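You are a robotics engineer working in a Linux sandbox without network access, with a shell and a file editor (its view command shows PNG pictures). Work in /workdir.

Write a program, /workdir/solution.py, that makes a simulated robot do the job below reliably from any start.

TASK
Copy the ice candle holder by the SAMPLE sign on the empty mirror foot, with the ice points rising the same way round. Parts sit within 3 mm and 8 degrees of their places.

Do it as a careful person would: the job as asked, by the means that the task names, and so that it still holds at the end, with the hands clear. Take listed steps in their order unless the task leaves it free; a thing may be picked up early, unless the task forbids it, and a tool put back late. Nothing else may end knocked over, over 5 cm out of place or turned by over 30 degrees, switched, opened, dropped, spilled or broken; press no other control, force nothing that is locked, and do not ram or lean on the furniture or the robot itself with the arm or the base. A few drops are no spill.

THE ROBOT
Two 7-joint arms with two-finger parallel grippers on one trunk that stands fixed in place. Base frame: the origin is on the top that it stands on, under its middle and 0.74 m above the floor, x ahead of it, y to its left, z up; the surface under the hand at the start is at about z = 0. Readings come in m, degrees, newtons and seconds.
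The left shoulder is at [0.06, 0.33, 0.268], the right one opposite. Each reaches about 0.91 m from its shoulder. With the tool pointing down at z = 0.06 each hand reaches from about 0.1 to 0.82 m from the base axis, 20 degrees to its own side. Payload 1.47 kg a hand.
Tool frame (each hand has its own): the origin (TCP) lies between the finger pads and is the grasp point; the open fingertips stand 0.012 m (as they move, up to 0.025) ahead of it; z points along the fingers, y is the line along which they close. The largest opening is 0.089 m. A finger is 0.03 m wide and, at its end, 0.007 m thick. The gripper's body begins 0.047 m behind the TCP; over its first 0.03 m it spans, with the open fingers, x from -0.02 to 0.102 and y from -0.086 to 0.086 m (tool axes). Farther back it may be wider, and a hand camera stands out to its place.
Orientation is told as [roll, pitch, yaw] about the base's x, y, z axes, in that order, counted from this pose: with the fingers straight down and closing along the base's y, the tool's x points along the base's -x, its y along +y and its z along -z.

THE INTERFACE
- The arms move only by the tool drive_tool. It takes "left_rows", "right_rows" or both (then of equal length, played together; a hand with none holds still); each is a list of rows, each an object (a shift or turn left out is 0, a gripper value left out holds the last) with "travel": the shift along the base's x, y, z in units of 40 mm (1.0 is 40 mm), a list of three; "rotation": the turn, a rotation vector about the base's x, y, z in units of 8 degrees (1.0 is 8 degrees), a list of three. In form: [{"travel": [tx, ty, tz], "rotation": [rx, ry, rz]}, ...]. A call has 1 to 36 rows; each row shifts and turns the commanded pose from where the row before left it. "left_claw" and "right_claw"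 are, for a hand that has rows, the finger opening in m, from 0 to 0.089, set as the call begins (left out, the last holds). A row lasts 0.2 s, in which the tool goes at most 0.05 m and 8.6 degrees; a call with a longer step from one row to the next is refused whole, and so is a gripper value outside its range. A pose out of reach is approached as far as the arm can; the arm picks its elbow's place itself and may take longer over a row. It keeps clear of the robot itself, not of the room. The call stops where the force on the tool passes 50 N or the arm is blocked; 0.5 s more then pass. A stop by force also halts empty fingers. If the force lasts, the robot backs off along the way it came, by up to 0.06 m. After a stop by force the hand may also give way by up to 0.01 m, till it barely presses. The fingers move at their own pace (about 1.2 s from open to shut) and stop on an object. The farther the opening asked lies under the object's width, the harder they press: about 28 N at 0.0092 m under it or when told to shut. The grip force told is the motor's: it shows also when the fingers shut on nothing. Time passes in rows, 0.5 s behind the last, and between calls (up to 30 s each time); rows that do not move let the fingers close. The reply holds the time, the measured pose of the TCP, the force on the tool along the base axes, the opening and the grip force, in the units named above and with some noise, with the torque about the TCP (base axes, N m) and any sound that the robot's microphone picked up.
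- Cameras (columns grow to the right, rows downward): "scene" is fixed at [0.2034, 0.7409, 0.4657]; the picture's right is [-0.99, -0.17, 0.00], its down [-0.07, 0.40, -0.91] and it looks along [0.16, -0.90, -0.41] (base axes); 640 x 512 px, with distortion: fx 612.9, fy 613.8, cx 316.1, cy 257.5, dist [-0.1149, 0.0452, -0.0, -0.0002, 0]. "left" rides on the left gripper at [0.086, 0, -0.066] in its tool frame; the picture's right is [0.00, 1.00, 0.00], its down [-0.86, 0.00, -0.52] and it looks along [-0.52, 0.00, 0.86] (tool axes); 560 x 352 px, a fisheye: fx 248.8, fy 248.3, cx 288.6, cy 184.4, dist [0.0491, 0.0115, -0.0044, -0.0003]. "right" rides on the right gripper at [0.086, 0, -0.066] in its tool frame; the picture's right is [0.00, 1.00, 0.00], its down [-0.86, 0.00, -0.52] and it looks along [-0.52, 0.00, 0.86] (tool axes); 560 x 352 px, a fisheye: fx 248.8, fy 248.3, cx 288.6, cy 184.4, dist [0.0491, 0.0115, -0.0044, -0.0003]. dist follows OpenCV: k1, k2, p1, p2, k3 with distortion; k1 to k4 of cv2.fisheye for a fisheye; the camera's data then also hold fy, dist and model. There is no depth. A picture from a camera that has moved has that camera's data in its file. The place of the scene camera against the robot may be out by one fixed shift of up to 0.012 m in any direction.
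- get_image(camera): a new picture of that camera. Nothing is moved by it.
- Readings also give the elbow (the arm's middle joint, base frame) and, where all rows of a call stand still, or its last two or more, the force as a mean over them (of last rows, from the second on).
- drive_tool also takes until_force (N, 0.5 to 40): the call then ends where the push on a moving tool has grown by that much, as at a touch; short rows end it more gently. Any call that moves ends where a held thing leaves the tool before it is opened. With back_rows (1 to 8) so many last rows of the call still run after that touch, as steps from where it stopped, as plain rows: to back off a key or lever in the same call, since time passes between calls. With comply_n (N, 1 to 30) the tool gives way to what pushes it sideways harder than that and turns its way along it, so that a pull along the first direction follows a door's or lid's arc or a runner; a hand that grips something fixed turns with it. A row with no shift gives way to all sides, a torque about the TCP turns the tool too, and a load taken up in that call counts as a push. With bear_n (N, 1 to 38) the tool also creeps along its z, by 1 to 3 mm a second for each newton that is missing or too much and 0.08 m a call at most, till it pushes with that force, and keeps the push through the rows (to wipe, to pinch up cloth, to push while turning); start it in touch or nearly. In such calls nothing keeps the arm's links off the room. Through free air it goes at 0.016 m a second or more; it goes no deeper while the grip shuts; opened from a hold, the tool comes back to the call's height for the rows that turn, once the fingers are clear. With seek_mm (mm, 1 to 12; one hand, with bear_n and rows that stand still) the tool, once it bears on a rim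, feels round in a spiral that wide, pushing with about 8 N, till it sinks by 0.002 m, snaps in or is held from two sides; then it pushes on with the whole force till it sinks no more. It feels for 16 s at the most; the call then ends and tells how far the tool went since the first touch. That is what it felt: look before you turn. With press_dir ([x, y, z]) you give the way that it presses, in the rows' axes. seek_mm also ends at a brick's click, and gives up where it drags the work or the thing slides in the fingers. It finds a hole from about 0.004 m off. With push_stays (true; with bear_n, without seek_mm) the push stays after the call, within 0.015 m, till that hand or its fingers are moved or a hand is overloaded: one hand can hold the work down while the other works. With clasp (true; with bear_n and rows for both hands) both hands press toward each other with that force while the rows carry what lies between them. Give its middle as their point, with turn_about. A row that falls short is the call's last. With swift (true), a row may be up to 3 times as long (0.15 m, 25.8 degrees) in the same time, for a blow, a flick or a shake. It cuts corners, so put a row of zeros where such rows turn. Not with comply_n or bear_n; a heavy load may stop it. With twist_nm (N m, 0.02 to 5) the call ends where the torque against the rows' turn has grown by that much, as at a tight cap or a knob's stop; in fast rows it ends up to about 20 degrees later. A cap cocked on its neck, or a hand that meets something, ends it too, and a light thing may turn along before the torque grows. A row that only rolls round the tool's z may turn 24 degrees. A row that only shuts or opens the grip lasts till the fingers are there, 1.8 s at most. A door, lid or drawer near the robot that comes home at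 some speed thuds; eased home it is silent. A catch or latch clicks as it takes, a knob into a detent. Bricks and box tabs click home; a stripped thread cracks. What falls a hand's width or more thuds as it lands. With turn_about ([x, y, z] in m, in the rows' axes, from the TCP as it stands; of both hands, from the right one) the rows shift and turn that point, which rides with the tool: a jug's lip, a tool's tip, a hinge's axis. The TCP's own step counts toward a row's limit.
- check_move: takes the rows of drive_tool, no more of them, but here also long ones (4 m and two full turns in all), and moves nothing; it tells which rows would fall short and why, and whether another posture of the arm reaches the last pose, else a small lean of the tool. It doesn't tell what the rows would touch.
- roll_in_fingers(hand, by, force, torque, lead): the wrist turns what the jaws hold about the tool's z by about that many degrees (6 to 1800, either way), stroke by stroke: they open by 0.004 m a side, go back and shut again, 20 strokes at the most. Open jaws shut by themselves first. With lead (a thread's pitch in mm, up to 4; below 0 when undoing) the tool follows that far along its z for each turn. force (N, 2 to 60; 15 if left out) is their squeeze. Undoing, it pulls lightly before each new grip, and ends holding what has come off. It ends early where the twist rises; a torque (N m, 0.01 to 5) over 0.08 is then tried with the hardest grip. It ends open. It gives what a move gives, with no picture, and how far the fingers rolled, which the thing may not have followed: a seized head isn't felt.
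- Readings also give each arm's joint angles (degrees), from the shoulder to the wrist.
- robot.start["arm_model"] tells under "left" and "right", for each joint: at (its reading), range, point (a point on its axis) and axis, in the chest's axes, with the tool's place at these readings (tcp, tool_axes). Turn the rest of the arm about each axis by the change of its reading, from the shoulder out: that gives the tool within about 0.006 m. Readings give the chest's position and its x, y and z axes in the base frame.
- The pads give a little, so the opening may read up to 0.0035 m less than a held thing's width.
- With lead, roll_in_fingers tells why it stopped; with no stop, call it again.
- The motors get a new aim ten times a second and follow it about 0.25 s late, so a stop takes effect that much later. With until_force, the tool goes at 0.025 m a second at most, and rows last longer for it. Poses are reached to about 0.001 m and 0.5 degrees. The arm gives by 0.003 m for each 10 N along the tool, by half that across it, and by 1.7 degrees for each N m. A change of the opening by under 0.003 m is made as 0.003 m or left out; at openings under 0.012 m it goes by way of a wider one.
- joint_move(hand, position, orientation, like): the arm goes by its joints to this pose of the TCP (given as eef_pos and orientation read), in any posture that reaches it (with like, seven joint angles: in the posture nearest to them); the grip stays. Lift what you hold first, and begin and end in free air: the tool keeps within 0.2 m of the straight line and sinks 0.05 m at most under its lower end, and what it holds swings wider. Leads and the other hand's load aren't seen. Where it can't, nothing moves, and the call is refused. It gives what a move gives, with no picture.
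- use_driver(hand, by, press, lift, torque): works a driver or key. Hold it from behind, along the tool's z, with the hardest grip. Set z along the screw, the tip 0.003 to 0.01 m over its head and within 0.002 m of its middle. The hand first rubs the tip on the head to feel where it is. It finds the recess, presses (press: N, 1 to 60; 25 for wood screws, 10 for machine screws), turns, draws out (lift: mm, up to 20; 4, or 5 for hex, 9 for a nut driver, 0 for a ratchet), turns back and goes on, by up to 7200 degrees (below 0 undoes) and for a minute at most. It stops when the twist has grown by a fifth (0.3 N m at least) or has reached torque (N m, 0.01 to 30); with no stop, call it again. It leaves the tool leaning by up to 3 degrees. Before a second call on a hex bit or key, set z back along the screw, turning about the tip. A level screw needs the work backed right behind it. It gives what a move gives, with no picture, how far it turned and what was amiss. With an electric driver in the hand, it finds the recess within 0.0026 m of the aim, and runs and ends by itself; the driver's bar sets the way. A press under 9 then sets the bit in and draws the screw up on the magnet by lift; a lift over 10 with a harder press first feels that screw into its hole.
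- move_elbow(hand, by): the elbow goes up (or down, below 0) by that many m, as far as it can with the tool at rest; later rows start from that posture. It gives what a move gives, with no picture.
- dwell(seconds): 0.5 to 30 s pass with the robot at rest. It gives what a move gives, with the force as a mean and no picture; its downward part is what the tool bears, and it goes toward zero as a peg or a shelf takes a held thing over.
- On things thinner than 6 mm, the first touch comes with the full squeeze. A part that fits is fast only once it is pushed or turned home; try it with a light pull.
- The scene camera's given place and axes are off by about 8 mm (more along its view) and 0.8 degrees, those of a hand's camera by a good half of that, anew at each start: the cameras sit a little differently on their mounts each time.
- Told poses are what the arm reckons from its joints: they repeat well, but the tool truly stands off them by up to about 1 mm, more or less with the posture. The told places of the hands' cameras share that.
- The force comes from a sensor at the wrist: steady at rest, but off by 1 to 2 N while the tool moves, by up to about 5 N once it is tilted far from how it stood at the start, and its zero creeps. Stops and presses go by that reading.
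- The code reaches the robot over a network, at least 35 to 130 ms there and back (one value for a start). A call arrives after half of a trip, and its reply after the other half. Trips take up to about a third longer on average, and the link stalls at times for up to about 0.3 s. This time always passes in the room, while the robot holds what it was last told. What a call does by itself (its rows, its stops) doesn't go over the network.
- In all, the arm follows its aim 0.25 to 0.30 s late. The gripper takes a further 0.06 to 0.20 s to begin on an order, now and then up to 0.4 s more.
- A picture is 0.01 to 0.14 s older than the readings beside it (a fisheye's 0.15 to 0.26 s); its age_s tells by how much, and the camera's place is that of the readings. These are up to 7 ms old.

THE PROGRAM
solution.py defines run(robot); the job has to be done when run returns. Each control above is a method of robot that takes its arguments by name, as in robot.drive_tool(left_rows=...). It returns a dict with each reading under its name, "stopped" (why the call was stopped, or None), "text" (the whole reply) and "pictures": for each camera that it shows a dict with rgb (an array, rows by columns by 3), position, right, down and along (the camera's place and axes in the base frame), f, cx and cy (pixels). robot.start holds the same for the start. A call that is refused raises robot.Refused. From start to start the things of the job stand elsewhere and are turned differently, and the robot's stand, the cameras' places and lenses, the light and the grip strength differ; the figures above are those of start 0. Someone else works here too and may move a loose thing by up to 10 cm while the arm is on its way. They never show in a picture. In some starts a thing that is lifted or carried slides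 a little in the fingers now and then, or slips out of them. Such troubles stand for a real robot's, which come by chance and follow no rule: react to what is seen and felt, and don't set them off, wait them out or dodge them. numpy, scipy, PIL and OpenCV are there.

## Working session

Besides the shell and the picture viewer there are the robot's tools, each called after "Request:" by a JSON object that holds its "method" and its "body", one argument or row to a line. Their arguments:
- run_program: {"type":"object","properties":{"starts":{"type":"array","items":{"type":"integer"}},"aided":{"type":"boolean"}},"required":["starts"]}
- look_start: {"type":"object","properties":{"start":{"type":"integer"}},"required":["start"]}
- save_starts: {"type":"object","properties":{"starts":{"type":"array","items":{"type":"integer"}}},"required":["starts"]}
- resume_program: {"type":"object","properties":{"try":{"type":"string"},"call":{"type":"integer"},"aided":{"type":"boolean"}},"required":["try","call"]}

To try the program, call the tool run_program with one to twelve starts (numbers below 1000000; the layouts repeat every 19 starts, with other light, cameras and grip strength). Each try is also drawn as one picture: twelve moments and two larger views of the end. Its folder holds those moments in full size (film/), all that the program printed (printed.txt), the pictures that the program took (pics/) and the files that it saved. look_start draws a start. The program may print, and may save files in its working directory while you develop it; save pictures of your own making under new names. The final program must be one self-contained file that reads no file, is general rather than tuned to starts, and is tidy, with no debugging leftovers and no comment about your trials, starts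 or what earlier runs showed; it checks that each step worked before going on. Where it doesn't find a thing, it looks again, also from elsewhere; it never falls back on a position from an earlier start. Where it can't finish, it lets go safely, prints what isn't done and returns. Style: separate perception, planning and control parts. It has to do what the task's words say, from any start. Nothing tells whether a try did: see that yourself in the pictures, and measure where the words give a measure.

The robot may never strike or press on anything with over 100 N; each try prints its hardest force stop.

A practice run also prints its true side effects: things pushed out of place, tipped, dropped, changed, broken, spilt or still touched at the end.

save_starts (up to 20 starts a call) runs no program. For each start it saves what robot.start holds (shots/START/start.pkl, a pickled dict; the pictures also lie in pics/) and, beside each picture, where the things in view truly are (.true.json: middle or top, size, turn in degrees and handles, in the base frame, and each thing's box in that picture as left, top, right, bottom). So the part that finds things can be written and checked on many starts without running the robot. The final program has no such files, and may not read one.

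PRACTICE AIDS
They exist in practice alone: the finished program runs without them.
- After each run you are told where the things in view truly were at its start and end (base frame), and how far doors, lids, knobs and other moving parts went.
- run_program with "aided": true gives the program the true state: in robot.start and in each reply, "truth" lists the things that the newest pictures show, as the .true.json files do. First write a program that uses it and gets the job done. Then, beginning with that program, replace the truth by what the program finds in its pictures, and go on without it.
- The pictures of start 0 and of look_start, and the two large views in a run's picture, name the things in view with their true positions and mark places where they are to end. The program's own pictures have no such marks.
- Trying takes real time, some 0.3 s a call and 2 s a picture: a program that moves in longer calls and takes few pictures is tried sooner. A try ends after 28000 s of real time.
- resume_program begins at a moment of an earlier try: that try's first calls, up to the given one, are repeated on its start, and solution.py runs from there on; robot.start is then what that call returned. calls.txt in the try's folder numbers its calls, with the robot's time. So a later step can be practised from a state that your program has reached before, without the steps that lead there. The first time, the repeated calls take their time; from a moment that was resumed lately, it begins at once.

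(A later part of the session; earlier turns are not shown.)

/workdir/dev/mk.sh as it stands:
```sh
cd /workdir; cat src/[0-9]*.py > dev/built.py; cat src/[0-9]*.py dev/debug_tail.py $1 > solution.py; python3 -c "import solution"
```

```bash
cd /workdir && cat src/40_control.py src/50_job.py
```

```text
# ======================================================================================
# Control
# ======================================================================================

def rows_along(poses):
    return [{"travel": ((b - a)[:3, 3] / 0.04).tolist(),
             "rotation": (turn_vector(b[:3, :3] @ a[:3, :3].T) / (8 * DEG)).tolist()}
            for a, b in zip(poses, poses[1:])]


class Arm:
    """One arm with its gripper and its camera."""

    def __init__(self, robot, readings, hand):
        self.robot, self.readings, self.hand = robot, readings, hand
        shoulder = np.add(robot.start["chest position"], robot.start["arm_model"][hand]["point"][0])
        self.reach = Reach(shoulder, SIDE[hand])
        self.camera = Camera()
        self.rest = self.reach.tool([SIDE[hand] * 28 * DEG, 0.36, 0.33, np.pi, 0, 0, 0])
        self.aim, self.aim_readings = self.tool, 1

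    def reading(self, name):
        return np.asarray(self.readings[f"{self.hand}_{name}"], float)

    @property
    def tool(self):
        turned = Rotation.from_euler("xyz", self.reading("orientation"), degrees=True)
        return pose_of(self.reading("eef_pos"), turned.as_matrix() @ TOOL_DOWN)

    @property
    def opening(self):
        return float(self.reading("grip_width"))

    def is_at(self, pose, distance=0.002, angle=1.2 * DEG):
        error = inverse(pose) @ self.tool
        return np.linalg.norm(error[:3, 3]) < distance and np.linalg.norm(turn_vector(error[:3, :3])) < angle

    def track(self, aim, stopped):
        """Rows count from the commanded pose, round which the tool comes to rest: average the readings."""
        self.aim_readings = min(self.aim_readings + 1, 5) if self.is_at(aim) and not stopped else 1
        error = inverse(aim) @ self.tool
        self.aim = nudged(aim, np.r_[error[:3, 3], turn_vector(error[:3, :3])] / self.aim_readings, aim)

    def path(self, waypoints, stride, sweep):
        return self.reach.path(self.aim, self.reading("joint angles")[6] * DEG, waypoints, stride, sweep)

    def play(self, rows, opening=None, **options):
        """Play rows; returns whether they were stopped."""
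        if opening is not None:
            options[f"{self.hand}_claw"] = float(np.clip(opening, 0, WIDEST))
        for first in range(0, len(rows), 36):
            try:
                reply = self.robot.drive_tool(**{f"{self.hand}_rows": rows[first:first + 36]}, **options)
            except self.robot.Refused as refusal:
                raise Trouble(f"a move was refused ({refusal})") from None
            self.readings.update(reply)
            if reply["stopped"]:
                note("stopped", reply["stopped"][:110] * ("as much as was asked" not in reply["stopped"]), self.reading("wrist_force"), self.reading("wrist_torque"))
                return True
        return False

    def drive(self, waypoints, stride, sweep, **options):
        stopped = self.play(rows_along(self.path(waypoints, stride, sweep)) + [{}] * 2, **options)
        self.track(waypoints[-1], stopped)
        return stopped

    def can_follow(self, waypoints):
        poses = self.path(waypoints, 0.12, 35 * DEG)
        if not all(in_work_area(pose) for pose in poses[1:]):
            note("check area")
            return False
        rows = rows_along(poses)
        try:
            text = self.robot.check_move(**{f"{self.hand}_rows": rows})["text"]
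            if "fall short" in text:
                note("check", self.hand, len(rows), text[:130])
            return "fall short" not in text
        except self.robot.Refused as refusal:
            note("check refused", str(refusal))
            return False

    def move(self, *waypoints, stride=0.045, opening=None):
        """Go through the waypoints and come to rest; returns whether the last one was reached."""
        stopped = self.drive(waypoints, stride, 8 * DEG, opening=opening)
        if not stopped and not self.is_at(waypoints[-1]):
            note("short", (self.tool - waypoints[-1])[:3, 3] * 1000, self.reading("wrist_force"), self.readings["text"][:200])
            stopped = self.drive(waypoints[-1:], stride, 8 * DEG)
            note("moved again", (self.tool - waypoints[-1])[:3, 3] * 1000, self.reading("joint angles"), self.reading("wrist_force"), self.readings["text"][:200])
        return not stopped and self.is_at(waypoints[-1], 0.005, 2.5 * DEG)

    def go(self, *waypoints, **options):
        if not self.move(*waypoints, **options):
            raise Trouble(f"the {self.hand} arm was stopped on its way")

    def feel(self, target, stride, force):
        """Go to a pose unless the hand or its load touches something; returns whether it did."""
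        return self.drive([target], stride, 2 * DEG, until_force=force)

    def set_opening(self, opening):
        self.play([{}] * 3, opening)
        for _ in range(4):
            before = self.opening
            self.play([{}])
            if abs(self.opening - before) < 0.0005:
                break

    def look(self):
        picture = self.robot.get_image(camera=self.hand)["pictures"][self.hand]
        return View(picture, self.camera, self.tool, self.opening)

    def rise(self):
        target = raised(self.aim, self.opening)
        if not self.is_at(target, 0.003):
            self.move(target, stride=0.02)

    def push(self, plan):
        self.go(plan.way()[0], opening=0)
        self.go(shifted(plan.start, 0.03 * Z), stride=0.02)
        if self.feel(plan.start, 0.003, 3):
            self.move(shifted(self.aim, 0.001 * Z))
        self.feel(shifted(self.aim, plan.shift), 0.003, 5)
        note("pushed", (self.tool - plan.start)[:3, 3] * 1000, plan.shift * 1000, plan.start[:3, 3] * 1000, split_turn(plan.start)[0] / DEG, self.reading("wrist_force"))
        self.move(shifted(self.aim, -0.002 * unit(plan.shift)))
        self.rise()

    def raise_elbow(self):
        """Bring the elbow back over the line from shoulder to hand, from which it drifts in long moves."""
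        outward = unit((to_world(self.aim, -WRIST_BACK * Z) - self.reach.column) * [1, 1, 0])
        if abs((self.reading("elbow") - self.reach.column) @ np.cross(Z, outward)) > 0.08:
            note("elbow", self.hand, self.reading("elbow"), self.reading("joint angles"))
            with suppress(self.robot.Refused):
                self.readings.update(self.robot.move_elbow(hand=self.hand, by=0.2))
            note("elbow now", self.reading("elbow"), self.reading("joint angles"), (self.tool - self.aim)[:3, 3] * 1000)
            self.track(self.aim, True)

    def park(self):
        if not self.is_at(self.rest, 0.02, 10 * DEG):
            self.rise()
            self.move(self.rest)
            self.raise_elbow()


class Handling:
    """Carries out one transfer, and checks each step by sight and touch."""

    def __init__(self, arm, scene, transfer):
        self.arm, self.scene, self.transfer, self.part = arm, scene, transfer, transfer.part
        self.gripped = None

    @property
    def grasp(self):
        return self.transfer.grasp

    @property
    def holding(self):
        return self.gripped is not None and self.arm.opening > self.gripped - 0.005

    @property
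    def load(self):
        return replace(self.part, pose=self.arm.aim @ inverse(self.grasp.pose))

    def perform(self):
        self.approach()
        self.take()
        if self.transfer.purpose == SEAT:
            self.insert()
        else:
            self.set_down()

    def has_room(self, tool, opening):
        return Room(self.scene, self.part).clearance(tool, opening) > -0.001

    def relocate(self, views):
        views[-1].discount_mirror(self.scene.foot.pose)
        self.scene.watch(views[-1])
        self.part.pose = self.transfer.origin = locate_closely(self.part, views, self.scene.others(self.part))

    def hover(self):
        """The tool's pose with the fingertips just above the part."""
        tool = self.part.pose @ self.grasp.pose
        tips = to_world(tool, fingertip_corners(self.grasp.opening))
        return shifted(tool, (self.part.surface[:, 2].max() + 0.006 - tips[:, 2].min()) * Z)

    def approach(self):
        """Bring the open hand over the part, looking at it from two sides on the way."""
        arm, way = self.arm, self.transfer.way_there()
        lookout = next((pose for pose in side_views(self.part.centre, way[-1]) if arm.can_follow([pose, *way])), way[0])
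        arm.go(lookout, opening=WIDEST)
        views = [arm.look()]
        self.relocate(views)
        arm.go(self.transfer.way_there()[0], opening=self.grasp.opening)
        arm.go(self.hover(), stride=0.02)
        self.relocate(views + [arm.look()])
        if not self.has_room(shifted(self.part.pose @ self.grasp.pose, 0.002 * Z), self.grasp.opening):
            raise Trouble(f"there is no room for the fingers at the {self.part.name}")

    def close_on(self, pose):
        """Bring the open fingers round the part, taken to be in this pose, and close them."""
        arm, tool = self.arm, pose @ self.grasp.pose
        if arm.feel(tool, 0.004, 4) and not arm.is_at(tool, 0.004, 2 * DEG):
            raise Trouble(f"the fingers met something at the {self.part.name}")
        held = inverse(arm.tool) @ pose
        self.grasp.pose = inverse(pose_of(held[:3, 3] * [1, 0, 1], self.grasp.pose[:3, :3].T))
        arm.set_opening(self.grasp.width - 0.011)
        note("grip", arm.opening, self.grasp.width, (arm.tool - tool)[:3, 3] * 1000, arm.reading("wrist_force"))

    def square_up(self):
        """A point that is not gripped flat keeps the fingers apart: grip anew, turned one way or else the other."""
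        twist = SIXTH / 2 - np.arccos(min(self.arm.opening / (2 * POINT_RADIUS), 1))
        for way in (1, -1):
            if self.arm.opening > POINT_WIDTH + 0.0007:
                self.arm.set_opening(self.grasp.opening)
                self.close_on(self.part.pose @ upright((0, 0, 0), way * twist))

    def take(self):
        arm = self.arm
        arm.go(self.hover(), stride=0.01)
        self.close_on(self.part.pose)
        if self.part.is_point and is_upright(self.part):
            self.square_up()
        if not -0.0045 < arm.opening - self.grasp.width < 0.004:
            arm.set_opening(self.grasp.opening)
            raise Trouble(f"the fingers did not close on the {self.part.name}")
        self.gripped, self.part.pose = arm.opening, None

    def check_hold(self):
        if not self.holding:
            raise Trouble(f"the {self.part.name} slipped out of the fingers")

    def bring(self, target, stride):
        """Move with the part and make sure that it came along."""
        arrived = self.arm.move(target, stride=stride)
        self.check_hold()
        if not arrived:
            raise Trouble(f"the arm was stopped with the {self.part.name}")

    def over_goal(self, height):
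        return shifted(self.transfer.goal @ self.grasp.pose, height * Z)

    def find_load(self, view):
        self.grasp.pose = inverse(locate_in_hand(self.part, inverse(self.grasp.pose), view))
        view.held = (self.part.name, inverse(self.grasp.pose))

    def find_goal(self):
        """Look where the goal is. Only the cup and the tea light show well enough before the mirror to be found too."""
        view, scene, transfer = self.arm.look(), self.scene, self.transfer
        if not self.part.is_point:
            self.find_load(view)
        if transfer.purpose == SEAT:
            on_foot = inverse(scene.foot.pose) @ transfer.goal
            scene.follow_foot([view], [self.load])
            transfer.goal = scene.foot.pose @ on_foot
        else:
            scene.watch(view)

    def carry(self):
        """Lift the part, see before bare ground how it sits in the fingers, and take it over its goal."""
        arm, transfer = self.arm, self.transfer
        self.bring(transfer.lifted(self.load.pose), 0.015)
        way = transfer.way_on()[1:]
        stages = showing_poses(Room(self.scene, self.part), arm.reach, way[0], transfer.load)
        self.bring(next((pose for pose in stages if arm.can_follow([pose, *way])), way[0]), 0.03)
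        self.find_load(arm.look())
        if not self.has_room(self.over_goal(0.005), self.grasp.width + RELEASE_GAP):
            raise Trouble(f"the {self.part.name} has turned too far in the fingers")
        self.bring(transfer.lifted(transfer.goal), 0.03)

    def come_down(self, height):
        """Bring the part to a height over its goal; returns whether it got there without a touch."""
        self.carry()
        self.find_goal()
        touched = self.arm.feel(self.over_goal(height), 0.005, 5)
        self.check_hold()
        if not touched:
            self.find_goal()
        return not touched

    def lower(self, offset, force, stride=0.001):
        """Lower the part till it touches; returns how far it then is above its goal."""
        self.arm.feel(shifted(self.over_goal(-0.003), offset), stride, force)
        self.check_hold()
        note("down", (self.arm.tool - self.over_goal(0))[:3, 3] @ turn(split_turn(self.arm.aim)[0] * Z) * 1000)
        return (self.arm.tool - self.over_goal(0))[2, 3]

    def feel_in(self, tries):
        """Lower the part into its seat; where it lands on the rim, try a little beside."""
        depth, touches = self.part.seat_depth, []
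        for _ in range(tries):
            offset = next_try(touches, self.arm.aim)
            self.arm.feel(shifted(self.over_goal(depth + 0.004), offset), 0.003, 4)
            height = self.lower(offset, 6)
            if 0.003 < height < (depth - 0.001 if self.part.is_point else depth / 2):
                height = self.lower(offset, 8)
            if height < depth / 2:
                return True
            if height > depth + 0.003:
                break
            touches.append((offset, height))
            self.bring(shifted(self.arm.aim, max(depth + 0.004 - height, 0.002) * Z), 0.005)
        return False

    def is_home(self):
        """Whether the part is in its seat; the cup and the tea light could also come down beside it."""
        if self.part.is_point:
            return True
        self.find_load(self.arm.look())
        error = inverse(self.transfer.goal) @ self.load.pose
        note("home?", error[:3, 3] * 1000, tilt_of(error) / DEG)
        return np.all(np.abs(error[:3, 3]) < (0.005, 0.005, 0.007)) and tilt_of(error) < 8 * DEG

    def insert(self):
        """Seat the part; if it does not go in, begin again from above and search more widely."""
        for tries in (3, 7, 14):
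            if self.come_down(self.part.seat_depth + 0.010) and self.feel_in(tries) and self.is_home():
                break
        else:
            raise Trouble(f"the {self.part.name} does not go into its seat")
        self.part.seated = True
        view = self.let_go()
        self.scene.follow_foot([view])
        self.scene.watch(view)

    def set_down(self):
        if not any(self.come_down(0.008) and self.lower(np.zeros(3), 3) < 0.006 for _ in range(3)):
            raise Trouble(f"the {self.part.name} met something on its way down")
        self.scene.watch(self.let_go())

    def divert(self, goal):
        """Take the part to another goal and lower it there till it rests."""
        self.transfer = replace(self.transfer, origin=self.load.pose, goal=goal, purpose=STAND)
        for pose in self.transfer.way_on()[:2]:
            self.bring(pose, 0.02)
        self.lower(np.zeros(3), 3, stride=0.004)

    def let_go(self):
        self.arm.set_opening(self.arm.opening + RELEASE_GAP)
        self.gripped, self.part.pose = None, self.transfer.goal
        self.arm.rise()
        return self.arm.look()


# ======================================================================================
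# The job
# ======================================================================================

MOST_ATTEMPTS = 12
MOST_SURVEYS = 24


class Job:
    def __init__(self, robot):
        readings = dict(robot.start)
        self.arms = {hand: Arm(robot, readings, hand) for hand in HANDS}
        self.reaches = {hand: arm.reach for hand, arm in self.arms.items()}
        self.scene = scene = Scene([np.zeros(3)] + [reach.column for reach in self.reaches.values()])
        # The two tallest points come last, as they would be in the way of the hand.
        self.order = (*scene.points[:4], scene.cup, scene.light, *scene.points[4:])
        self.hand, self.surveys = "left", 0
        self.attempts, self.used = Counter(), Counter()

    def take_turn(self, hand):
        self.arms[OTHER[hand]].park()
        self.hand = hand
        self.arms[hand].raise_elbow()
        return self.arms[hand]

    def survey(self):
        self.surveys += 1
        views = []
        for hand in (self.hand, OTHER[self.hand]):
            arm, own = self.take_turn(hand), []
            arm.rise()
            for pose in survey_poses(SIDE[hand], self.surveys - 1):
                arm.move(pose, opening=WIDEST)
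                own.append(arm.look())
                arm.raise_elbow()
            arm.camera.learn_tints(own)
            views += own
        self.scene.update(views)
        for part in self.scene.parts + [self.scene.foot]: note("found", part)

    def first_reachable(self, plans, way):
        """The cheapest plan whose way the arm can follow; those like one that was tried before cost more."""
        options, misses = [(plan, plan.likeness()) for plan in plans], Counter()
        for _ in range(min(len(options), 40)):
            costs = [plan.cost + 0.15 * (plan.hand != self.hand)
                     + sum(0.5 * misses[key] + self.used[key] for key in keys) for plan, keys in options]
            plan, keys = options.pop(np.argmin(costs))
            if self.take_turn(plan.hand).can_follow(way(plan)):
                self.used.update(keys)
                return plan
            misses.update(keys)
        return None

    def transfer_for(self, part, barred=None):
        room = Room(self.scene, part)
        grasps = find_grasps(part, room)
        for purposes in purposes_for(self.scene, part):
            transfers = [transfer for purpose in purposes if purpose != barred
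                         for transfer in plan_transfers(room, part, grasps, purpose, self.reaches)]
            transfer = self.first_reachable(transfers, Transfer.way)
            note("plan", part.name, transfer.purpose if transfer else purposes, len(transfers), transfer)
            if transfer:
                return transfer
        return None

    def push_for(self, part):
        return self.first_reachable(plan_pushes(Room(self.scene, part), part, self.reaches), Push.way)

    def choose(self, part):
        """A transfer toward the part's seat, or else a push that frees it; a neighbour may have to go first."""
        for plan_for, find_ways in ((self.transfer_for, find_grasps), (self.push_for, find_pushes)):
            if plan := plan_for(part):
                return plan
            for other in blockers(self.scene, part, find_ways):
                if plan := self.transfer_for(other, barred=SEAT):
                    return plan
        raise Trouble(f"neither hand can take the {part.name}")

    def put_aside(self, handling):
        """Free the hand: set its load down on a free spot, or where it came from, or straight below."""
        arm, load, room = handling.arm, handling.load, Room(self.scene, handling.part)
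        transfers = plan_transfers(room, load, [handling.grasp], STAND, {arm.hand: arm.reach})
        aside = self.first_reachable(transfers, Transfer.way_on)
        note("aside", aside)
        goals = [handling.transfer.origin, shifted(load.pose, -load.surface[:, 2].min() * Z)]
        for goal in [aside.goal, *goals] if aside else goals:
            with suppress(Trouble):
                handling.divert(goal)
                break
        handling.let_go()

    def advance(self, part):
        self.attempts[part] += 1
        if part.pose is None:
            raise Trouble(f"the {part.name} is not in sight")
        plan = self.choose(part)
        if isinstance(plan, Push):
            self.arms[plan.hand].push(plan)
            self.survey()
            return
        handling = Handling(self.arms[plan.hand], self.scene, plan)
        try:
            handling.perform()
        except Trouble as trouble:
            note("TROUBLE", str(trouble))
            if handling.holding:
                self.put_aside(handling)
            raise

    def next_part(self):
        """The first part that is still to be seated; a point that has failed often waits for the others."""
        scene = self.scene
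        waiting = [part for part in self.order if not part.seated and self.attempts[part] < MOST_ATTEMPTS
                   and (part is not scene.light or scene.cup.seated)]
        return min(waiting, key=lambda part: part.is_point and self.attempts[part] >= MOST_ATTEMPTS / 2, default=None)

    def inspect(self):
        """Look at the holder from three sides and make sure that the parts are in their seats."""
        arm, scene, views = self.take_turn(self.hand), self.scene, []
        for pose in inspection_poses(scene.foot.centre, arm.reach):
            arm.move(pose, opening=WIDEST)
            views.append(arm.look())
        scene.follow_foot(views)
        for view in views:
            view.discount_mirror(scene.foot.pose)
        astray = [part for part in scene.seated if not scene.seat_merit(part, views)]
        for part in astray:
            part.pose, part.seated = None, False
        if astray:
            raise Trouble(f"the {astray[0].name} does not show in its seat")

    def build(self):
        """Seat part after part; after any setback, look at the whole table anew."""
        while self.surveys < MOST_SURVEYS:
            try:
                self.survey()
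                while part := self.next_part():
                    self.advance(part)
                self.inspect()
                break
            except Trouble as trouble:
                print(f"Setback: {trouble}.")

    def finish(self):
        for hand in (self.hand, OTHER[self.hand]):
            with suppress(Trouble):
                self.arms[hand].park()
        missing = [part.name for part in self.scene.parts if not part.seated]
        print(f"Not done. Not in place: {', '.join(missing)}." if missing else "The candle holder is built.")


def run(robot):
    job = Job(robot)
    job.build()
    job.finish()
```

```bash
cd /workdir && sh dev/mk.sh && cd dev && ls && cat sv.py && cat so.py && cat t8.py && cat t36.py | head -40
```

```text
base.py
built.py
cal.pkl
cal0.pkl
core0.py
data.py
debug_tail.py
ed.py
lg.py
lib.py
mk.sh
mont.py
p.sh
pk.sh
so.py
sv.py
t1.py
t10.py
t11.py
t12.py
t13.py
t14.py
t15.py
t16.py
t17.py
t18.py
t19.py
t2.py
t20.py
t21.py
t22.py
t23.py
t24.py
t25.py
t25b.py
t26.py
t27.py
t28.py
t29.py
t3.py
t30.py
t31.py
t32.py
t33.py
t34.py
t35.py
t36.py
t37.py
t38.py
t39.py
t4.py
t40.py
t41.py
t42.py
t5.py
t6.py
t7.py
t8.py
t9.py
x1.py
x2.py
x3.py
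x4.py
# survey regression: sv.py [runs...]
from lg import *
import built, os
from multiprocessing import Pool
def surveys(run):
    ends=[int(l.split()[1][1:]) for l in open((glob.glob(f'/workdir/runs/{run}/notes.txt')+[f'/workdir/runs/{run}/printed.txt'])[0]) if ' survey foot' in l]
    return [(run,e) for e in ends]
def load(run,e):
    if run.startswith('sv'):
        views,_=pickle.load(open(f'/tmp/{run}.pkl','rb')); return views,Scene(COLS),truth(int(run[2:]))
    L=Log(run); views=[]; cams={h:Camera() for h in HANDS}
    for i in range(e-13,e+1):
        r=L.R[i]; views.append(View(r['pic'],cams[r['pic']['cam']],r['tool'],r['opening']))
    for c in cams.values(): c.learn_tints([v for v in views if v.camera is c])
    return views,(Scene(COLS) if e==13 else L.scene(e)),(L.R[e]['truth'] or (truth(int(run.split('start')[1])) if e==13 else None))
def one(job):
    out=[]; built.note=lambda *a: out.append(a)
    views,sc,T=load(*job); t=time.time(); s=f'{job} '
    try: sc.update(views)
    except Trouble as e: return s+'TROUBLE '+str(e)
    worst=0
    for p in sc.parts+[sc.foot]:
        if p.pose is None: s+=f'\n   MISSING {p.name}'; continue
        try: tr,e=terr(p,T)
        except Exception: continue
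        if np.abs(e).max()>3 or abs(tilt_of(p.pose)/DEG-tr['tilt'])>6: s+=f'\n   BAD {p.name} {e} tilt {tilt_of(p.pose)/DEG:.0f} true {tr["tilt"]}'
        worst=max(worst,np.abs(e).max())
    opts=[]
    for a in out:
        if a[0]=='option':
            try: tr,e=terr(a[1],T); opts.append((a[1].name[:9],np.abs(e).max()<5 and abs(tilt_of(a[1].pose)/DEG-tr['tilt'])<15,a[2],a[3],tr['tilt'],job,a[1].pose))
            except Exception: pass
    pickle.dump(opts,open(f'/tmp/opt_{job[0]}_{job[1]}.pkl','wb'))
    return s+f' worst {worst:.1f} blocks {len(sc.blocks)} {time.time()-t:.0f}s'
if __name__=='__main__':
    jobs=[]
    for a in sys.argv[1:]:
        a,*k=a.split(':'); js=[(a,0)] if a.startswith('sv') else surveys(a)
        jobs+=[js[int(i)] for i in k] if k else js
    with Pool(2) as p:
        for r in p.imap(one,jobs): print(r,flush=True)
import glob,pickle,numpy as np
O=sum((pickle.load(open(f,'rb')) for f in glob.glob('/tmp/opt_*.pkl')),[])
for n in sorted({o[0] for o in O}):
    best={}
    for o in O:
        if o[0]==n and o[1] and o[2]+o[3]>sum(best.get(o[5],(0,))): best[o[5]]=o[2:4]
    g=np.array(list(best.values())); b=np.array([o[2:4] for o in O if o[0]==n and not o[1]]).reshape(-1,2)
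    print(n,'true',len(g),'outline %.2f-%.2f'%(g[:,0].min(),g[:,0].max()),'agree %.2f-%.2f'%(g[:,1].min(),g[:,1].max()),'sum %.2f'%g.sum(1).min(),'| false',len(b),np.round(b[np.argsort(-b.sum(1))[:3]],2).tolist())
from lib import *
np.set_printoptions(suppress=True,linewidth=200,precision=1)
reaches={h:Reach([0.06,0.33*SIDE[h],0.268],SIDE[h]) for h in HANDS}
d=lambda p: f"{p[:3,3]*1000} yaw {split_turn(p)[0]/DEG:.0f} lean {split_turn(p)[1][:2]/DEG}"
for s in sys.argv[1:]:
    views,old=pickle.load(open(f'/tmp/sv{s}.pkl','rb'))
    sc=Scene(COLS); t=time.time(); sc.update(views); print('== start',s,time.time()-t)
    for v in views:
        try: sc.watch(v)
        except Trouble as e: print('watch',e)
    for p in (*sc.points[:4],sc.cup,sc.light,*sc.points[4:]):
        for _ in range(3):
            t=time.time(); room=Room(sc,p); gr=find_grasps(p,room)
            for pus in purposes_for(sc,p):
                T=[x for pu in pus for x in plan_transfers(room,p,gr,pu,reaches)]
                if T: break
            if not T: print(p.name,'NONE'); break
            b=min(T,key=lambda t:t.cost); pu=b.purpose; t1=time.time(); sp=showing_poses(room,reaches[b.hand],b.way_on()[1],b.load); print("   show",[(q-b.way_on()[1])[:2,3]*1000 for q in sp],"%.1f"%(time.time()-t1)); print(p.name[:9],pu,len(gr),len(T),'%.1fs'%(time.time()-t),b.hand,'%.2f'%b.cost,'%.3f'%b.grasp.opening,d(b.origin@b.grasp.pose),'->',d(b.goal@b.grasp.pose))
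            p.pose=b.goal; p.seated=pu==SEAT
            if p.seated: break
from t34 import *
for run in ('013_start48','013_start56'):
  L=Log(run)
  for k in range(8):
    sc=L.scene(14); p=sc.parts[k]
    for q in sc.parts:
        if q is not p and not (p is sc.cup and q is sc.light): q.pose,q.seated=sc.seat_pose(q),True
    room=Room(sc,p); T=plan_transfers(room,p,find_grasps(p,room),SEAT,reaches)
    print(run,p.name,len(T),[(t.hand,round(t.cost,1),d(t.goal@t.grasp.pose),round(1000*room.clearance(t.goal@t.grasp.pose,t.grasp.width+RELEASE_GAP),1)) for t in sorted(T,key=lambda t:t.cost)[:1]])
```

```bash
cd /workdir/dev && export OMP_NUM_THREADS=1 && ls /tmp/sv*.pkl; ls ../runs | tr '\n' ' '; rm -f /tmp/opt_*.pkl; timeout 560 python3 sv.py sv0 sv1 sv2 sv3 sv4 sv5 sv6 sv7 sv8 sv9
```

```text
/tmp/sv0.pkl
/tmp/sv1.pkl
/tmp/sv2.pkl
/tmp/sv3.pkl
/tmp/sv4.pkl
/tmp/sv5.pkl
/tmp/sv6.pkl
/tmp/sv7.pkl
/tmp/sv8.pkl
/tmp/sv9.pkl
002_start0 003_start18 004_start0 004_start1 004_start2 004_start3 004_start4 004_start5 004_start6 004_start7 004_start8 004_start9 005_start0 006_start0 007_start0 007_start1 008_start2 008_start3 008_start4 008_start5 008_start6 008_start7 009_start10 009_start11 009_start12 009_start13 009_start14 009_start15 009_start16 009_start17 010_start10 010_start12 010_start15 010_start2 010_start5 010_start8 011_start10 012_start19 012_start20 012_start22 012_start23 012_start25 012_start26 012_start28 012_start30 012_start32 012_start33 012_start35 012_start37 013_start41 013_start42 013_start45 013_start48 013_start51 013_start54 013_start55 013_start56 014_start48 015_start45 016_start51 017_start45 018_start51 ('sv0', 0)  worst 1.3 blocks 4 18s
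('sv1', 0)  worst 1.3 blocks 4 19s
('sv2', 0)  worst 1.1 blocks 4 19s
('sv3', 0)  worst 1.2 blocks 4 19s
('sv4', 0)  worst 1.0 blocks 4 20s
('sv5', 0)  worst 1.1 blocks 4 19s
('sv6', 0)  worst 1.3 blocks 4 21s
('sv7', 0)  worst 1.0 blocks 4 20s
('sv8', 0)  worst 1.0 blocks 4 20s
('sv9', 0)  worst 1.5 blocks 4 19s
```

```bash
cd /workdir/dev && export OMP_NUM_THREADS=1 && timeout 570 python3 sv.py 012_start19 012_start20 012_start22 012_start23 012_start25 012_start26 012_start28 012_start30 012_start32 012_start33 012_start35 012_start37 010_start10 010_start12 010_start15; python3 so.py
```

```text
('012_start19', 13)  worst 0.8 blocks 4 19s
('012_start19', 68)  worst 0.7 blocks 4 14s
('012_start20', 13)  worst 0.8 blocks 4 20s
('012_start20', 51)  worst 0.8 blocks 4 17s
('012_start22', 13)  worst 0.8 blocks 4 20s
('012_start23', 13)  worst 1.5 blocks 4 19s
('012_start25', 13)  worst 1.3 blocks 4 21s
('012_start25', 56)  worst 1.0 blocks 4 14s
('012_start26', 13)  worst 1.3 blocks 4 20s
('012_start28', 13)  worst 0.9 blocks 4 19s
('012_start30', 13)  worst 1.3 blocks 4 18s
('012_start32', 13)  worst 1.2 blocks 4 17s
('012_start33', 13)  worst 0.8 blocks 4 18s
('012_start35', 13)  worst 1.5 blocks 4 20s
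('012_start37', 13)  worst 0.9 blocks 4 20s
('010_start10', 13)  worst 1.5 blocks 4 19s
('010_start10', 79)  worst 1.0 blocks 4 10s
('010_start10', 97)  worst 0.9 blocks 4 10s
('010_start12', 13)  worst 1.6 blocks 4 17s
('010_start12', 65)  worst 1.2 blocks 4 15s
('010_start12', 87)  worst 0.9 blocks 4 17s
('010_start15', 13)  worst 1.9 blocks 4 20s
('010_start15', 85)  worst 1.7 blocks 4 11s
102 mm te true 33 outline 0.71-0.92 agree 0.37-0.62 sum 1.11 | false 192 [[0.75, 0.44], [0.65, 0.52], [0.71, 0.42]]
42 mm cle true 25 outline 0.73-0.96 agree 0.35-0.63 sum 1.18 | false 149 [[0.73, 0.43], [0.73, 0.42], [0.73, 0.4]]
54 mm tea true 25 outline 0.93-1.00 agree 0.35-0.59 sum 1.30 | false 143 [[0.88, 0.45], [0.86, 0.46], [0.86, 0.44]]
66 mm cle true 28 outline 0.67-0.96 agree 0.38-0.60 sum 1.15 | false 167 [[0.86, 0.4], [0.87, 0.37], [0.72, 0.41]]
78 mm tea true 28 outline 0.80-1.00 agree 0.49-0.63 sum 1.38 | false 164 [[0.88, 0.5], [0.87, 0.43], [0.85, 0.41]]
90 mm cle true 31 outline 0.71-0.89 agree 0.30-0.60 sum 1.04 | false 186 [[0.66, 0.39], [0.64, 0.4], [0.64, 0.38]]
candle cu true 30 outline 0.48-0.68 agree 0.47-0.68 sum 0.98 | false 180 [[0.44, 0.18], [0.44, 0.18], [0.46, 0.11]]
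tea light true 30 outline 0.68-0.86 agree 0.58-0.76 sum 1.29 | false 180 [[0.71, 0.42], [0.66, 0.42], [0.64, 0.45]]
```

```bash
cd /workdir/dev && export OMP_NUM_THREADS=1 && (timeout 500 python3 t8.py 0 1 2 | grep -v show > /tmp/a.txt & timeout 500 python3 t8.py 3 5 8 | grep -v show > /tmp/b.txt; wait); cut -c1-170 /tmp/a.txt /tmp/b.txt
```

```text
== start 0 18.831469535827637
42 mm cle seat 23 266 1.0s left 2.16 0.038 [267.6 192.8  54. ] yaw 56 lean [ 0. -0.] -> [313.   46.8  60.5] yaw 55 lean [-0. -0.]
54 mm tea seat 84 790 0.8s left 2.42 0.038 [234.2 233.1  60.6] yaw 161 lean [ -0. -15.] -> [365.3  66.2  71. ] yaw 175 lean [ -0. -15.]
66 mm cle seat 68 644 0.8s right 1.65 0.038 [ 230.7 -142.8   70.1] yaw -138 lean [0. 0.] -> [395.8  39.3  80.5] yaw -125 lean [0. 0.]
78 mm tea lay 169 5944 12.7s left 5.70 0.041 [180.4 131.2  30.3] yaw -164 lean [ -0.8 -18.9] -> [384.5 283.   38.2] yaw 60 lean [  0. -20.]
78 mm tea stand 222 5422 16.4s left 3.58 0.041 [397.  304.7  35.7] yaw 60 lean [-0. 60.] -> [335.2 280.7  57.1] yaw 60 lean [  0. -30.]
78 mm tea seat 120 1028 0.7s left 1.25 0.038 [344. 296.  77.] yaw 90 lean [0. 0.] -> [391.4  -8.5  87.5] yaw 115 lean [-0.  0.]
candle cu seat 71 1042 0.7s right 1.82 0.064 [ 468.6 -132.3   79.7] yaw -179 lean [0. 0.] -> [352.2  19.1  90.7] yaw 175 lean [-0.  0.]
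tea light seat 140 1152 0.8s right 3.85 0.056 [ 418.3 -246.6   41.4] yaw -155 lean [ 0. -0.] -> [352.2  19.1 103.1] yaw -155 lean [0. 0.]
90 mm cle seat 118 660 0.8s right 2.36 0.038 [ 274.4 -220.7   91.7] yaw 172 lean [ -0. -15.] -> [351.5 -36.6  98. ] yaw 115 lean [ -0. -15.]
102 mm te seat 120 974 0.8s right 1.04 0.038 [276.7 -99.8 105.2] yaw -66 lean [-0. -0.] -> [308.6  -1.  111.5] yaw -65 lean [ 0. -0.]
== start 1 19.69482731819153
42 mm cle seat 66 242 0.8s right 4.15 0.038 [175.8 201.   42.1] yaw 178 lean [-0.  0.] -> [320.4 -15.2  60.5] yaw 179 lean [0. 0.]
54 mm tea stand 112 4896 11.4s left 3.78 0.041 [296.  314.1  32.2] yaw -82 lean [ -0.4 -34.2] -> [500.  257.6  43. ] yaw 90 lean [ 0. 60.]
54 mm tea seat 91 716 1.0s left 1.28 0.038 [500. 236.  53.] yaw 180 lean [0. 0.] -> [362.2   8.4  63.5] yaw 179 lean [0. 0.]
66 mm cle seat 86 812 1.0s right 2.73 0.038 [ 220.4 -195.2   72.5] yaw -93 lean [  0. -15.] -> [394.8 -15.9  83. ] yaw -1 lean [ -0. -15.]
78 mm tea seat 111 1020 0.8s left 1.49 0.038 [163.1  88.8  69.1] yaw 161 lean [-0.  0.] -> [403.  -64.   87.5] yaw 179 lean [0. 0.]
candle cu seat 72 888 0.7s right 1.87 0.064 [ 506.5 -216.5   79.2] yaw 178 lean [0. 0.] -> [361.7 -39.6  90.7] yaw 179 lean [0. 0.]
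tea light seat 48 528 1.0s right 3.73 0.056 [ 361.7 -304.5   41.2] yaw 148 lean [0. 0.] -> [361.7 -39.6 103.1] yaw 149 lean [-0.  0.]
90 mm cle seat 111 660 0.8s right 2.25 0.038 [ 299.  -292.    91.6] yaw 119 lean [ -0. -15.] -> [365.5 -95.2  98. ] yaw 119 lean [ -0. -15.]
102 mm te seat 120 974 0.9s right 0.98 0.038 [ 295.9 -164.3  105. ] yaw -61 lean [0. 0.] -> [319.9 -63.2 111.5] yaw -61 lean [ 0. -0.]
== start 2 19.735456228256226
42 mm cle lay 26 1394 4.4s left 8.78 0.033 [164.   63.7  34.1] yaw 168 lean [0.3 0.5] -> [334.8 160.   40.9] yaw 60 lean [-0.  0.]
42 mm cle stand 96 6134 11.1s left 4.06 0.041 [350.5 187.3  35.7] yaw 60 lean [-0. 60.] -> [359.3 251.2  34.1] yaw 150 lean [ -0. -30.]
42 mm cle seat 80 276 0.6s left 2.29 0.038 [344. 260.  42.] yaw -180 lean [0. 0.] -> [283.4 -71.8  60.5] yaw -179 lean [0. 0.]
54 mm tea lay 68 3428 5.9s left 5.55 0.041 [141.  102.1  29.5] yaw -173 lean [ -0.  -15.7] -> [345.  177.7  37.8] yaw 60 lean [  0. -20.]
54 mm tea stand 131 6758 10.9s left 3.68 0.041 [348.  182.9  38.8] yaw -120 lean [  0. -30.] -> [428.  280.8  35. ] yaw 90 lean [ 0. 60.]
54 mm tea seat 108 858 0.8s left 1.44 0.038 [428. 260.  45.] yaw 180 lean [0. 0.] -> [324.6 -47.3  63.5] yaw -179 lean [0. 0.]
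66 mm cle seat 18 182 0.7s right 5.46 0.038 [ 154.6 -291.1   62. ] yaw -147 lean [0. 0.] -> [366.5 -70.7  80.5] yaw -119 lean [0. 0.]
78 mm tea seat 95 1008 0.8s right 2.05 0.038 [152.1 -21.1  67.6] yaw 152 lean [  0. -15.] -> [ 371.6 -126.1   86. ] yaw 121 lean [ -0. -15.]
candle cu seat 72 1056 0.7s right 1.57 0.064 [ 442.3 -138.7   79.6] yaw -176 lean [-0.  0.] -> [325.3 -95.3  90.7] yaw -179 lean [0. 0.]
tea light seat 144 1152 1.0s right 3.68 0.056 [ 434.  -307.    41.3] yaw 165 lean [-0. -0.] -> [325.3 -95.3 103.1] yaw 166 lean [-0.  0.]
90 mm cle seat 108 656 0.9s right 2.28 0.038 [ 273.  -341.5   91.5] yaw -180 lean [  0. -15.] -> [ 330.4 -150.7   98. ] yaw 121 lean [ -0. -15.]
102 mm te seat 120 974 0.8s right 1.72 0.038 [ 262.5 -221.4  105. ] yaw -61 lean [-0. -0.] -> [ 284.  -119.8  111.5] yaw -59 lean [ 0. -0.]
== start 3 19.040539741516113
42 mm cle seat 44 266 0.6s left 1.88 0.038 [193.5 119.3  42. ] yaw 92 lean [-0.  0.] -> [321.1  39.7  60.5] yaw 120 lean [-0. -0.]
54 mm tea seat 81 702 0.7s left 2.98 0.038 [203.7 253.1  48.6] yaw 162 lean [ -0. -15.] -> [371.3  63.8  67. ] yaw -180 lean [ -0. -15.]
66 mm cle seat 87 834 0.7s right 1.73 0.038 [ 201.4 -136.4   57.1] yaw -97 lean [ 0. -0.] -> [404.2  39.9  75.5] yaw -120 lean [-0.  0.]
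78 mm tea seat 116 1032 0.7s left 1.00 0.038 [263.7  78.4  77.1] yaw 54 lean [0. 0.] -> [404.3  -8.1  87.5] yaw 60 lean [ 0. -0.]
candle cu seat 68 1000 0.7s right 1.78 0.064 [ 365.5 -214.    79.6] yaw 176 lean [0. 0.] -> [362.7  15.8  90.7] yaw -180 lean [-0.  0.]
tea light seat 144 1152 0.8s right 3.94 0.056 [ 483.2 -243.    41.3] yaw -113 lean [0. 0.] -> [362.7  15.8 103.1] yaw -120 lean [-0.  0.]
90 mm cle seat 122 654 0.8s right 2.32 0.038 [ 301.7 -239.4   91.7] yaw 107 lean [ -0. -15.] -> [367.1 -39.8  98. ] yaw 120 lean [ -0. -15.]
102 mm te seat 120 974 0.8s right 1.05 0.038 [ 298.4 -109.5  105.1] yaw -62 lean [0. 0.] -> [321.2  -8.3 111.5] yaw -60 lean [0. 0.]
== start 5 19.1036114692688
42 mm cle stand 77 2298 6.4s left 5.55 0.041 [167.9 151.3  30.3] yaw 11 lean [  0.1 -19.2] -> [389.8 276.9  39. ] yaw 60 lean [ 0. 70.]
42 mm cle seat 68 244 0.7s left 1.91 0.038 [380. 260.  50.] yaw 150 lean [0. 0.] -> [364.4  12.1  60.5] yaw 177 lean [-0.  0.]
54 mm tea seat 99 768 0.8s left 2.40 0.038 [249.3 281.7  56.6] yaw 164 lean [ -0. -15.] -> [411.1  26.4  67. ] yaw 117 lean [ -0. -15.]
66 mm cle seat 80 786 0.8s right 2.18 0.038 [ 230.  -192.8   63.6] yaw -103 lean [  0. -15.] -> [456.2   7.8  74. ] yaw 177 lean [ -0. -15.]
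78 mm tea seat 120 1074 0.8s left 1.25 0.038 [223.4  75.3  77.1] yaw 101 lean [0. 0.] -> [445.2 -39.7  87.5] yaw 117 lean [-0. -0.]
candle cu seat 71 1042 0.8s right 1.97 0.064 [ 464.6 -289.4   79.6] yaw -177 lean [-0.  0.] -> [404.8 -13.8  90.7] yaw 177 lean [-0.  0.]
tea light seat 135 1104 1.1s right 3.75 0.056 [ 511.5 -130.1   41.5] yaw -170 lean [-0. -0.] -> [404.8 -13.8 103.1] yaw -168 lean [-0.  0.]
90 mm cle seat 114 696 0.9s right 2.35 0.038 [ 320.9 -274.5   91.6] yaw 124 lean [ -0. -15.] -> [406.5 -69.5  98. ] yaw 117 lean [ -0. -15.]
102 mm te seat 122 980 0.9s right 1.08 0.038 [ 308.6 -147.   105. ] yaw -57 lean [0. 0.] -> [362.1 -35.8 111.5] yaw -63 lean [0. 0.]
== start 8 20.63613510131836
42 mm cle seat 53 244 1.0s left 3.01 0.038 [170.2  72.2  50.1] yaw 164 lean [-0.  0.] -> [273.7 -30.3  60.5] yaw 179 lean [0. 0.]
54 mm tea seat 78 684 0.9s left 2.90 0.038 [165.  195.9  48.6] yaw 155 lean [  0. -15.] -> [324.5  -7.5  67. ] yaw 179 lean [  0. -15.]
66 mm cle lay 27 1426 4.3s left 9.30 0.041 [ 141.9 -223.5   30.2] yaw 178 lean [  0.6 -19.1] -> [332.  203.2  37.8] yaw 60 lean [  0. -20.]
66 mm cle stand 179 6674 14.9s left 3.52 0.041 [345.  225.7  38.8] yaw -120 lean [  0. -30.] -> [452.  232.8  43. ] yaw 90 lean [ 0. 60.]
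66 mm cle seat 104 918 0.9s left 1.27 0.038 [452. 212.  65.] yaw 180 lean [0. 0.] -> [356.8 -32.2  75.5] yaw 179 lean [0. 0.]
78 mm tea seat 68 748 0.8s right 2.72 0.038 [131.3  -1.7  67.6] yaw 147 lean [ -0. -15.] -> [359.9 -87.9  86. ] yaw 119 lean [ -0. -15.]
candle cu seat 71 1042 0.7s right 1.85 0.064 [ 389.4 -353.1   79.4] yaw 179 lean [-0. -0.] -> [314.7 -55.3  90.7] yaw 179 lean [0. 0.]
tea light seat 90 1104 0.9s right 3.63 0.056 [ 454.  -152.2   41.3] yaw -160 lean [-0. -0.] -> [314.7 -55.3 103.1] yaw -166 lean [0. 0.]
90 mm cle seat 108 656 0.8s right 2.32 0.038 [ 252.8 -299.5   91.6] yaw 177 lean [ -0. -15.] -> [ 317.8 -110.9   98. ] yaw 119 lean [ -0. -15.]
102 mm te seat 120 974 0.8s right 1.40 0.038 [ 246.9 -179.1  105.1] yaw -63 lean [0. 0.] -> [272.6 -78.3 111.5] yaw -61 lean [ 0. -0.]
```

```bash
cd /workdir && sh dev/mk.sh && tail -5 solution.py && cp -r src /tmp/src_before_unaided
```

```text
        if "view" in old: old["held"] = getattr(old.pop("view"), "held", None)
    sc = job.scene
    pickle.dump(dict(views=_LOG["views"], cams={h: vars(a.camera) for h, a in job.arms.items()}, sample=sc.sample, seats={p.name: p.seat for p in sc.parts},
                     blocks={k: b and (b.pose, b.size) for k, b in [("board", sc.board), ("stand", sc.stand), ("sign", sc.sign)] + list(enumerate(sc.racks))}), open("log.pkl", "wb"))
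    _print("real %.0f s, %d pictures" % (time.time() - _LOG["t0"], len(_LOG["views"])), " | ".join(_LOG["said"])[-700:])
```

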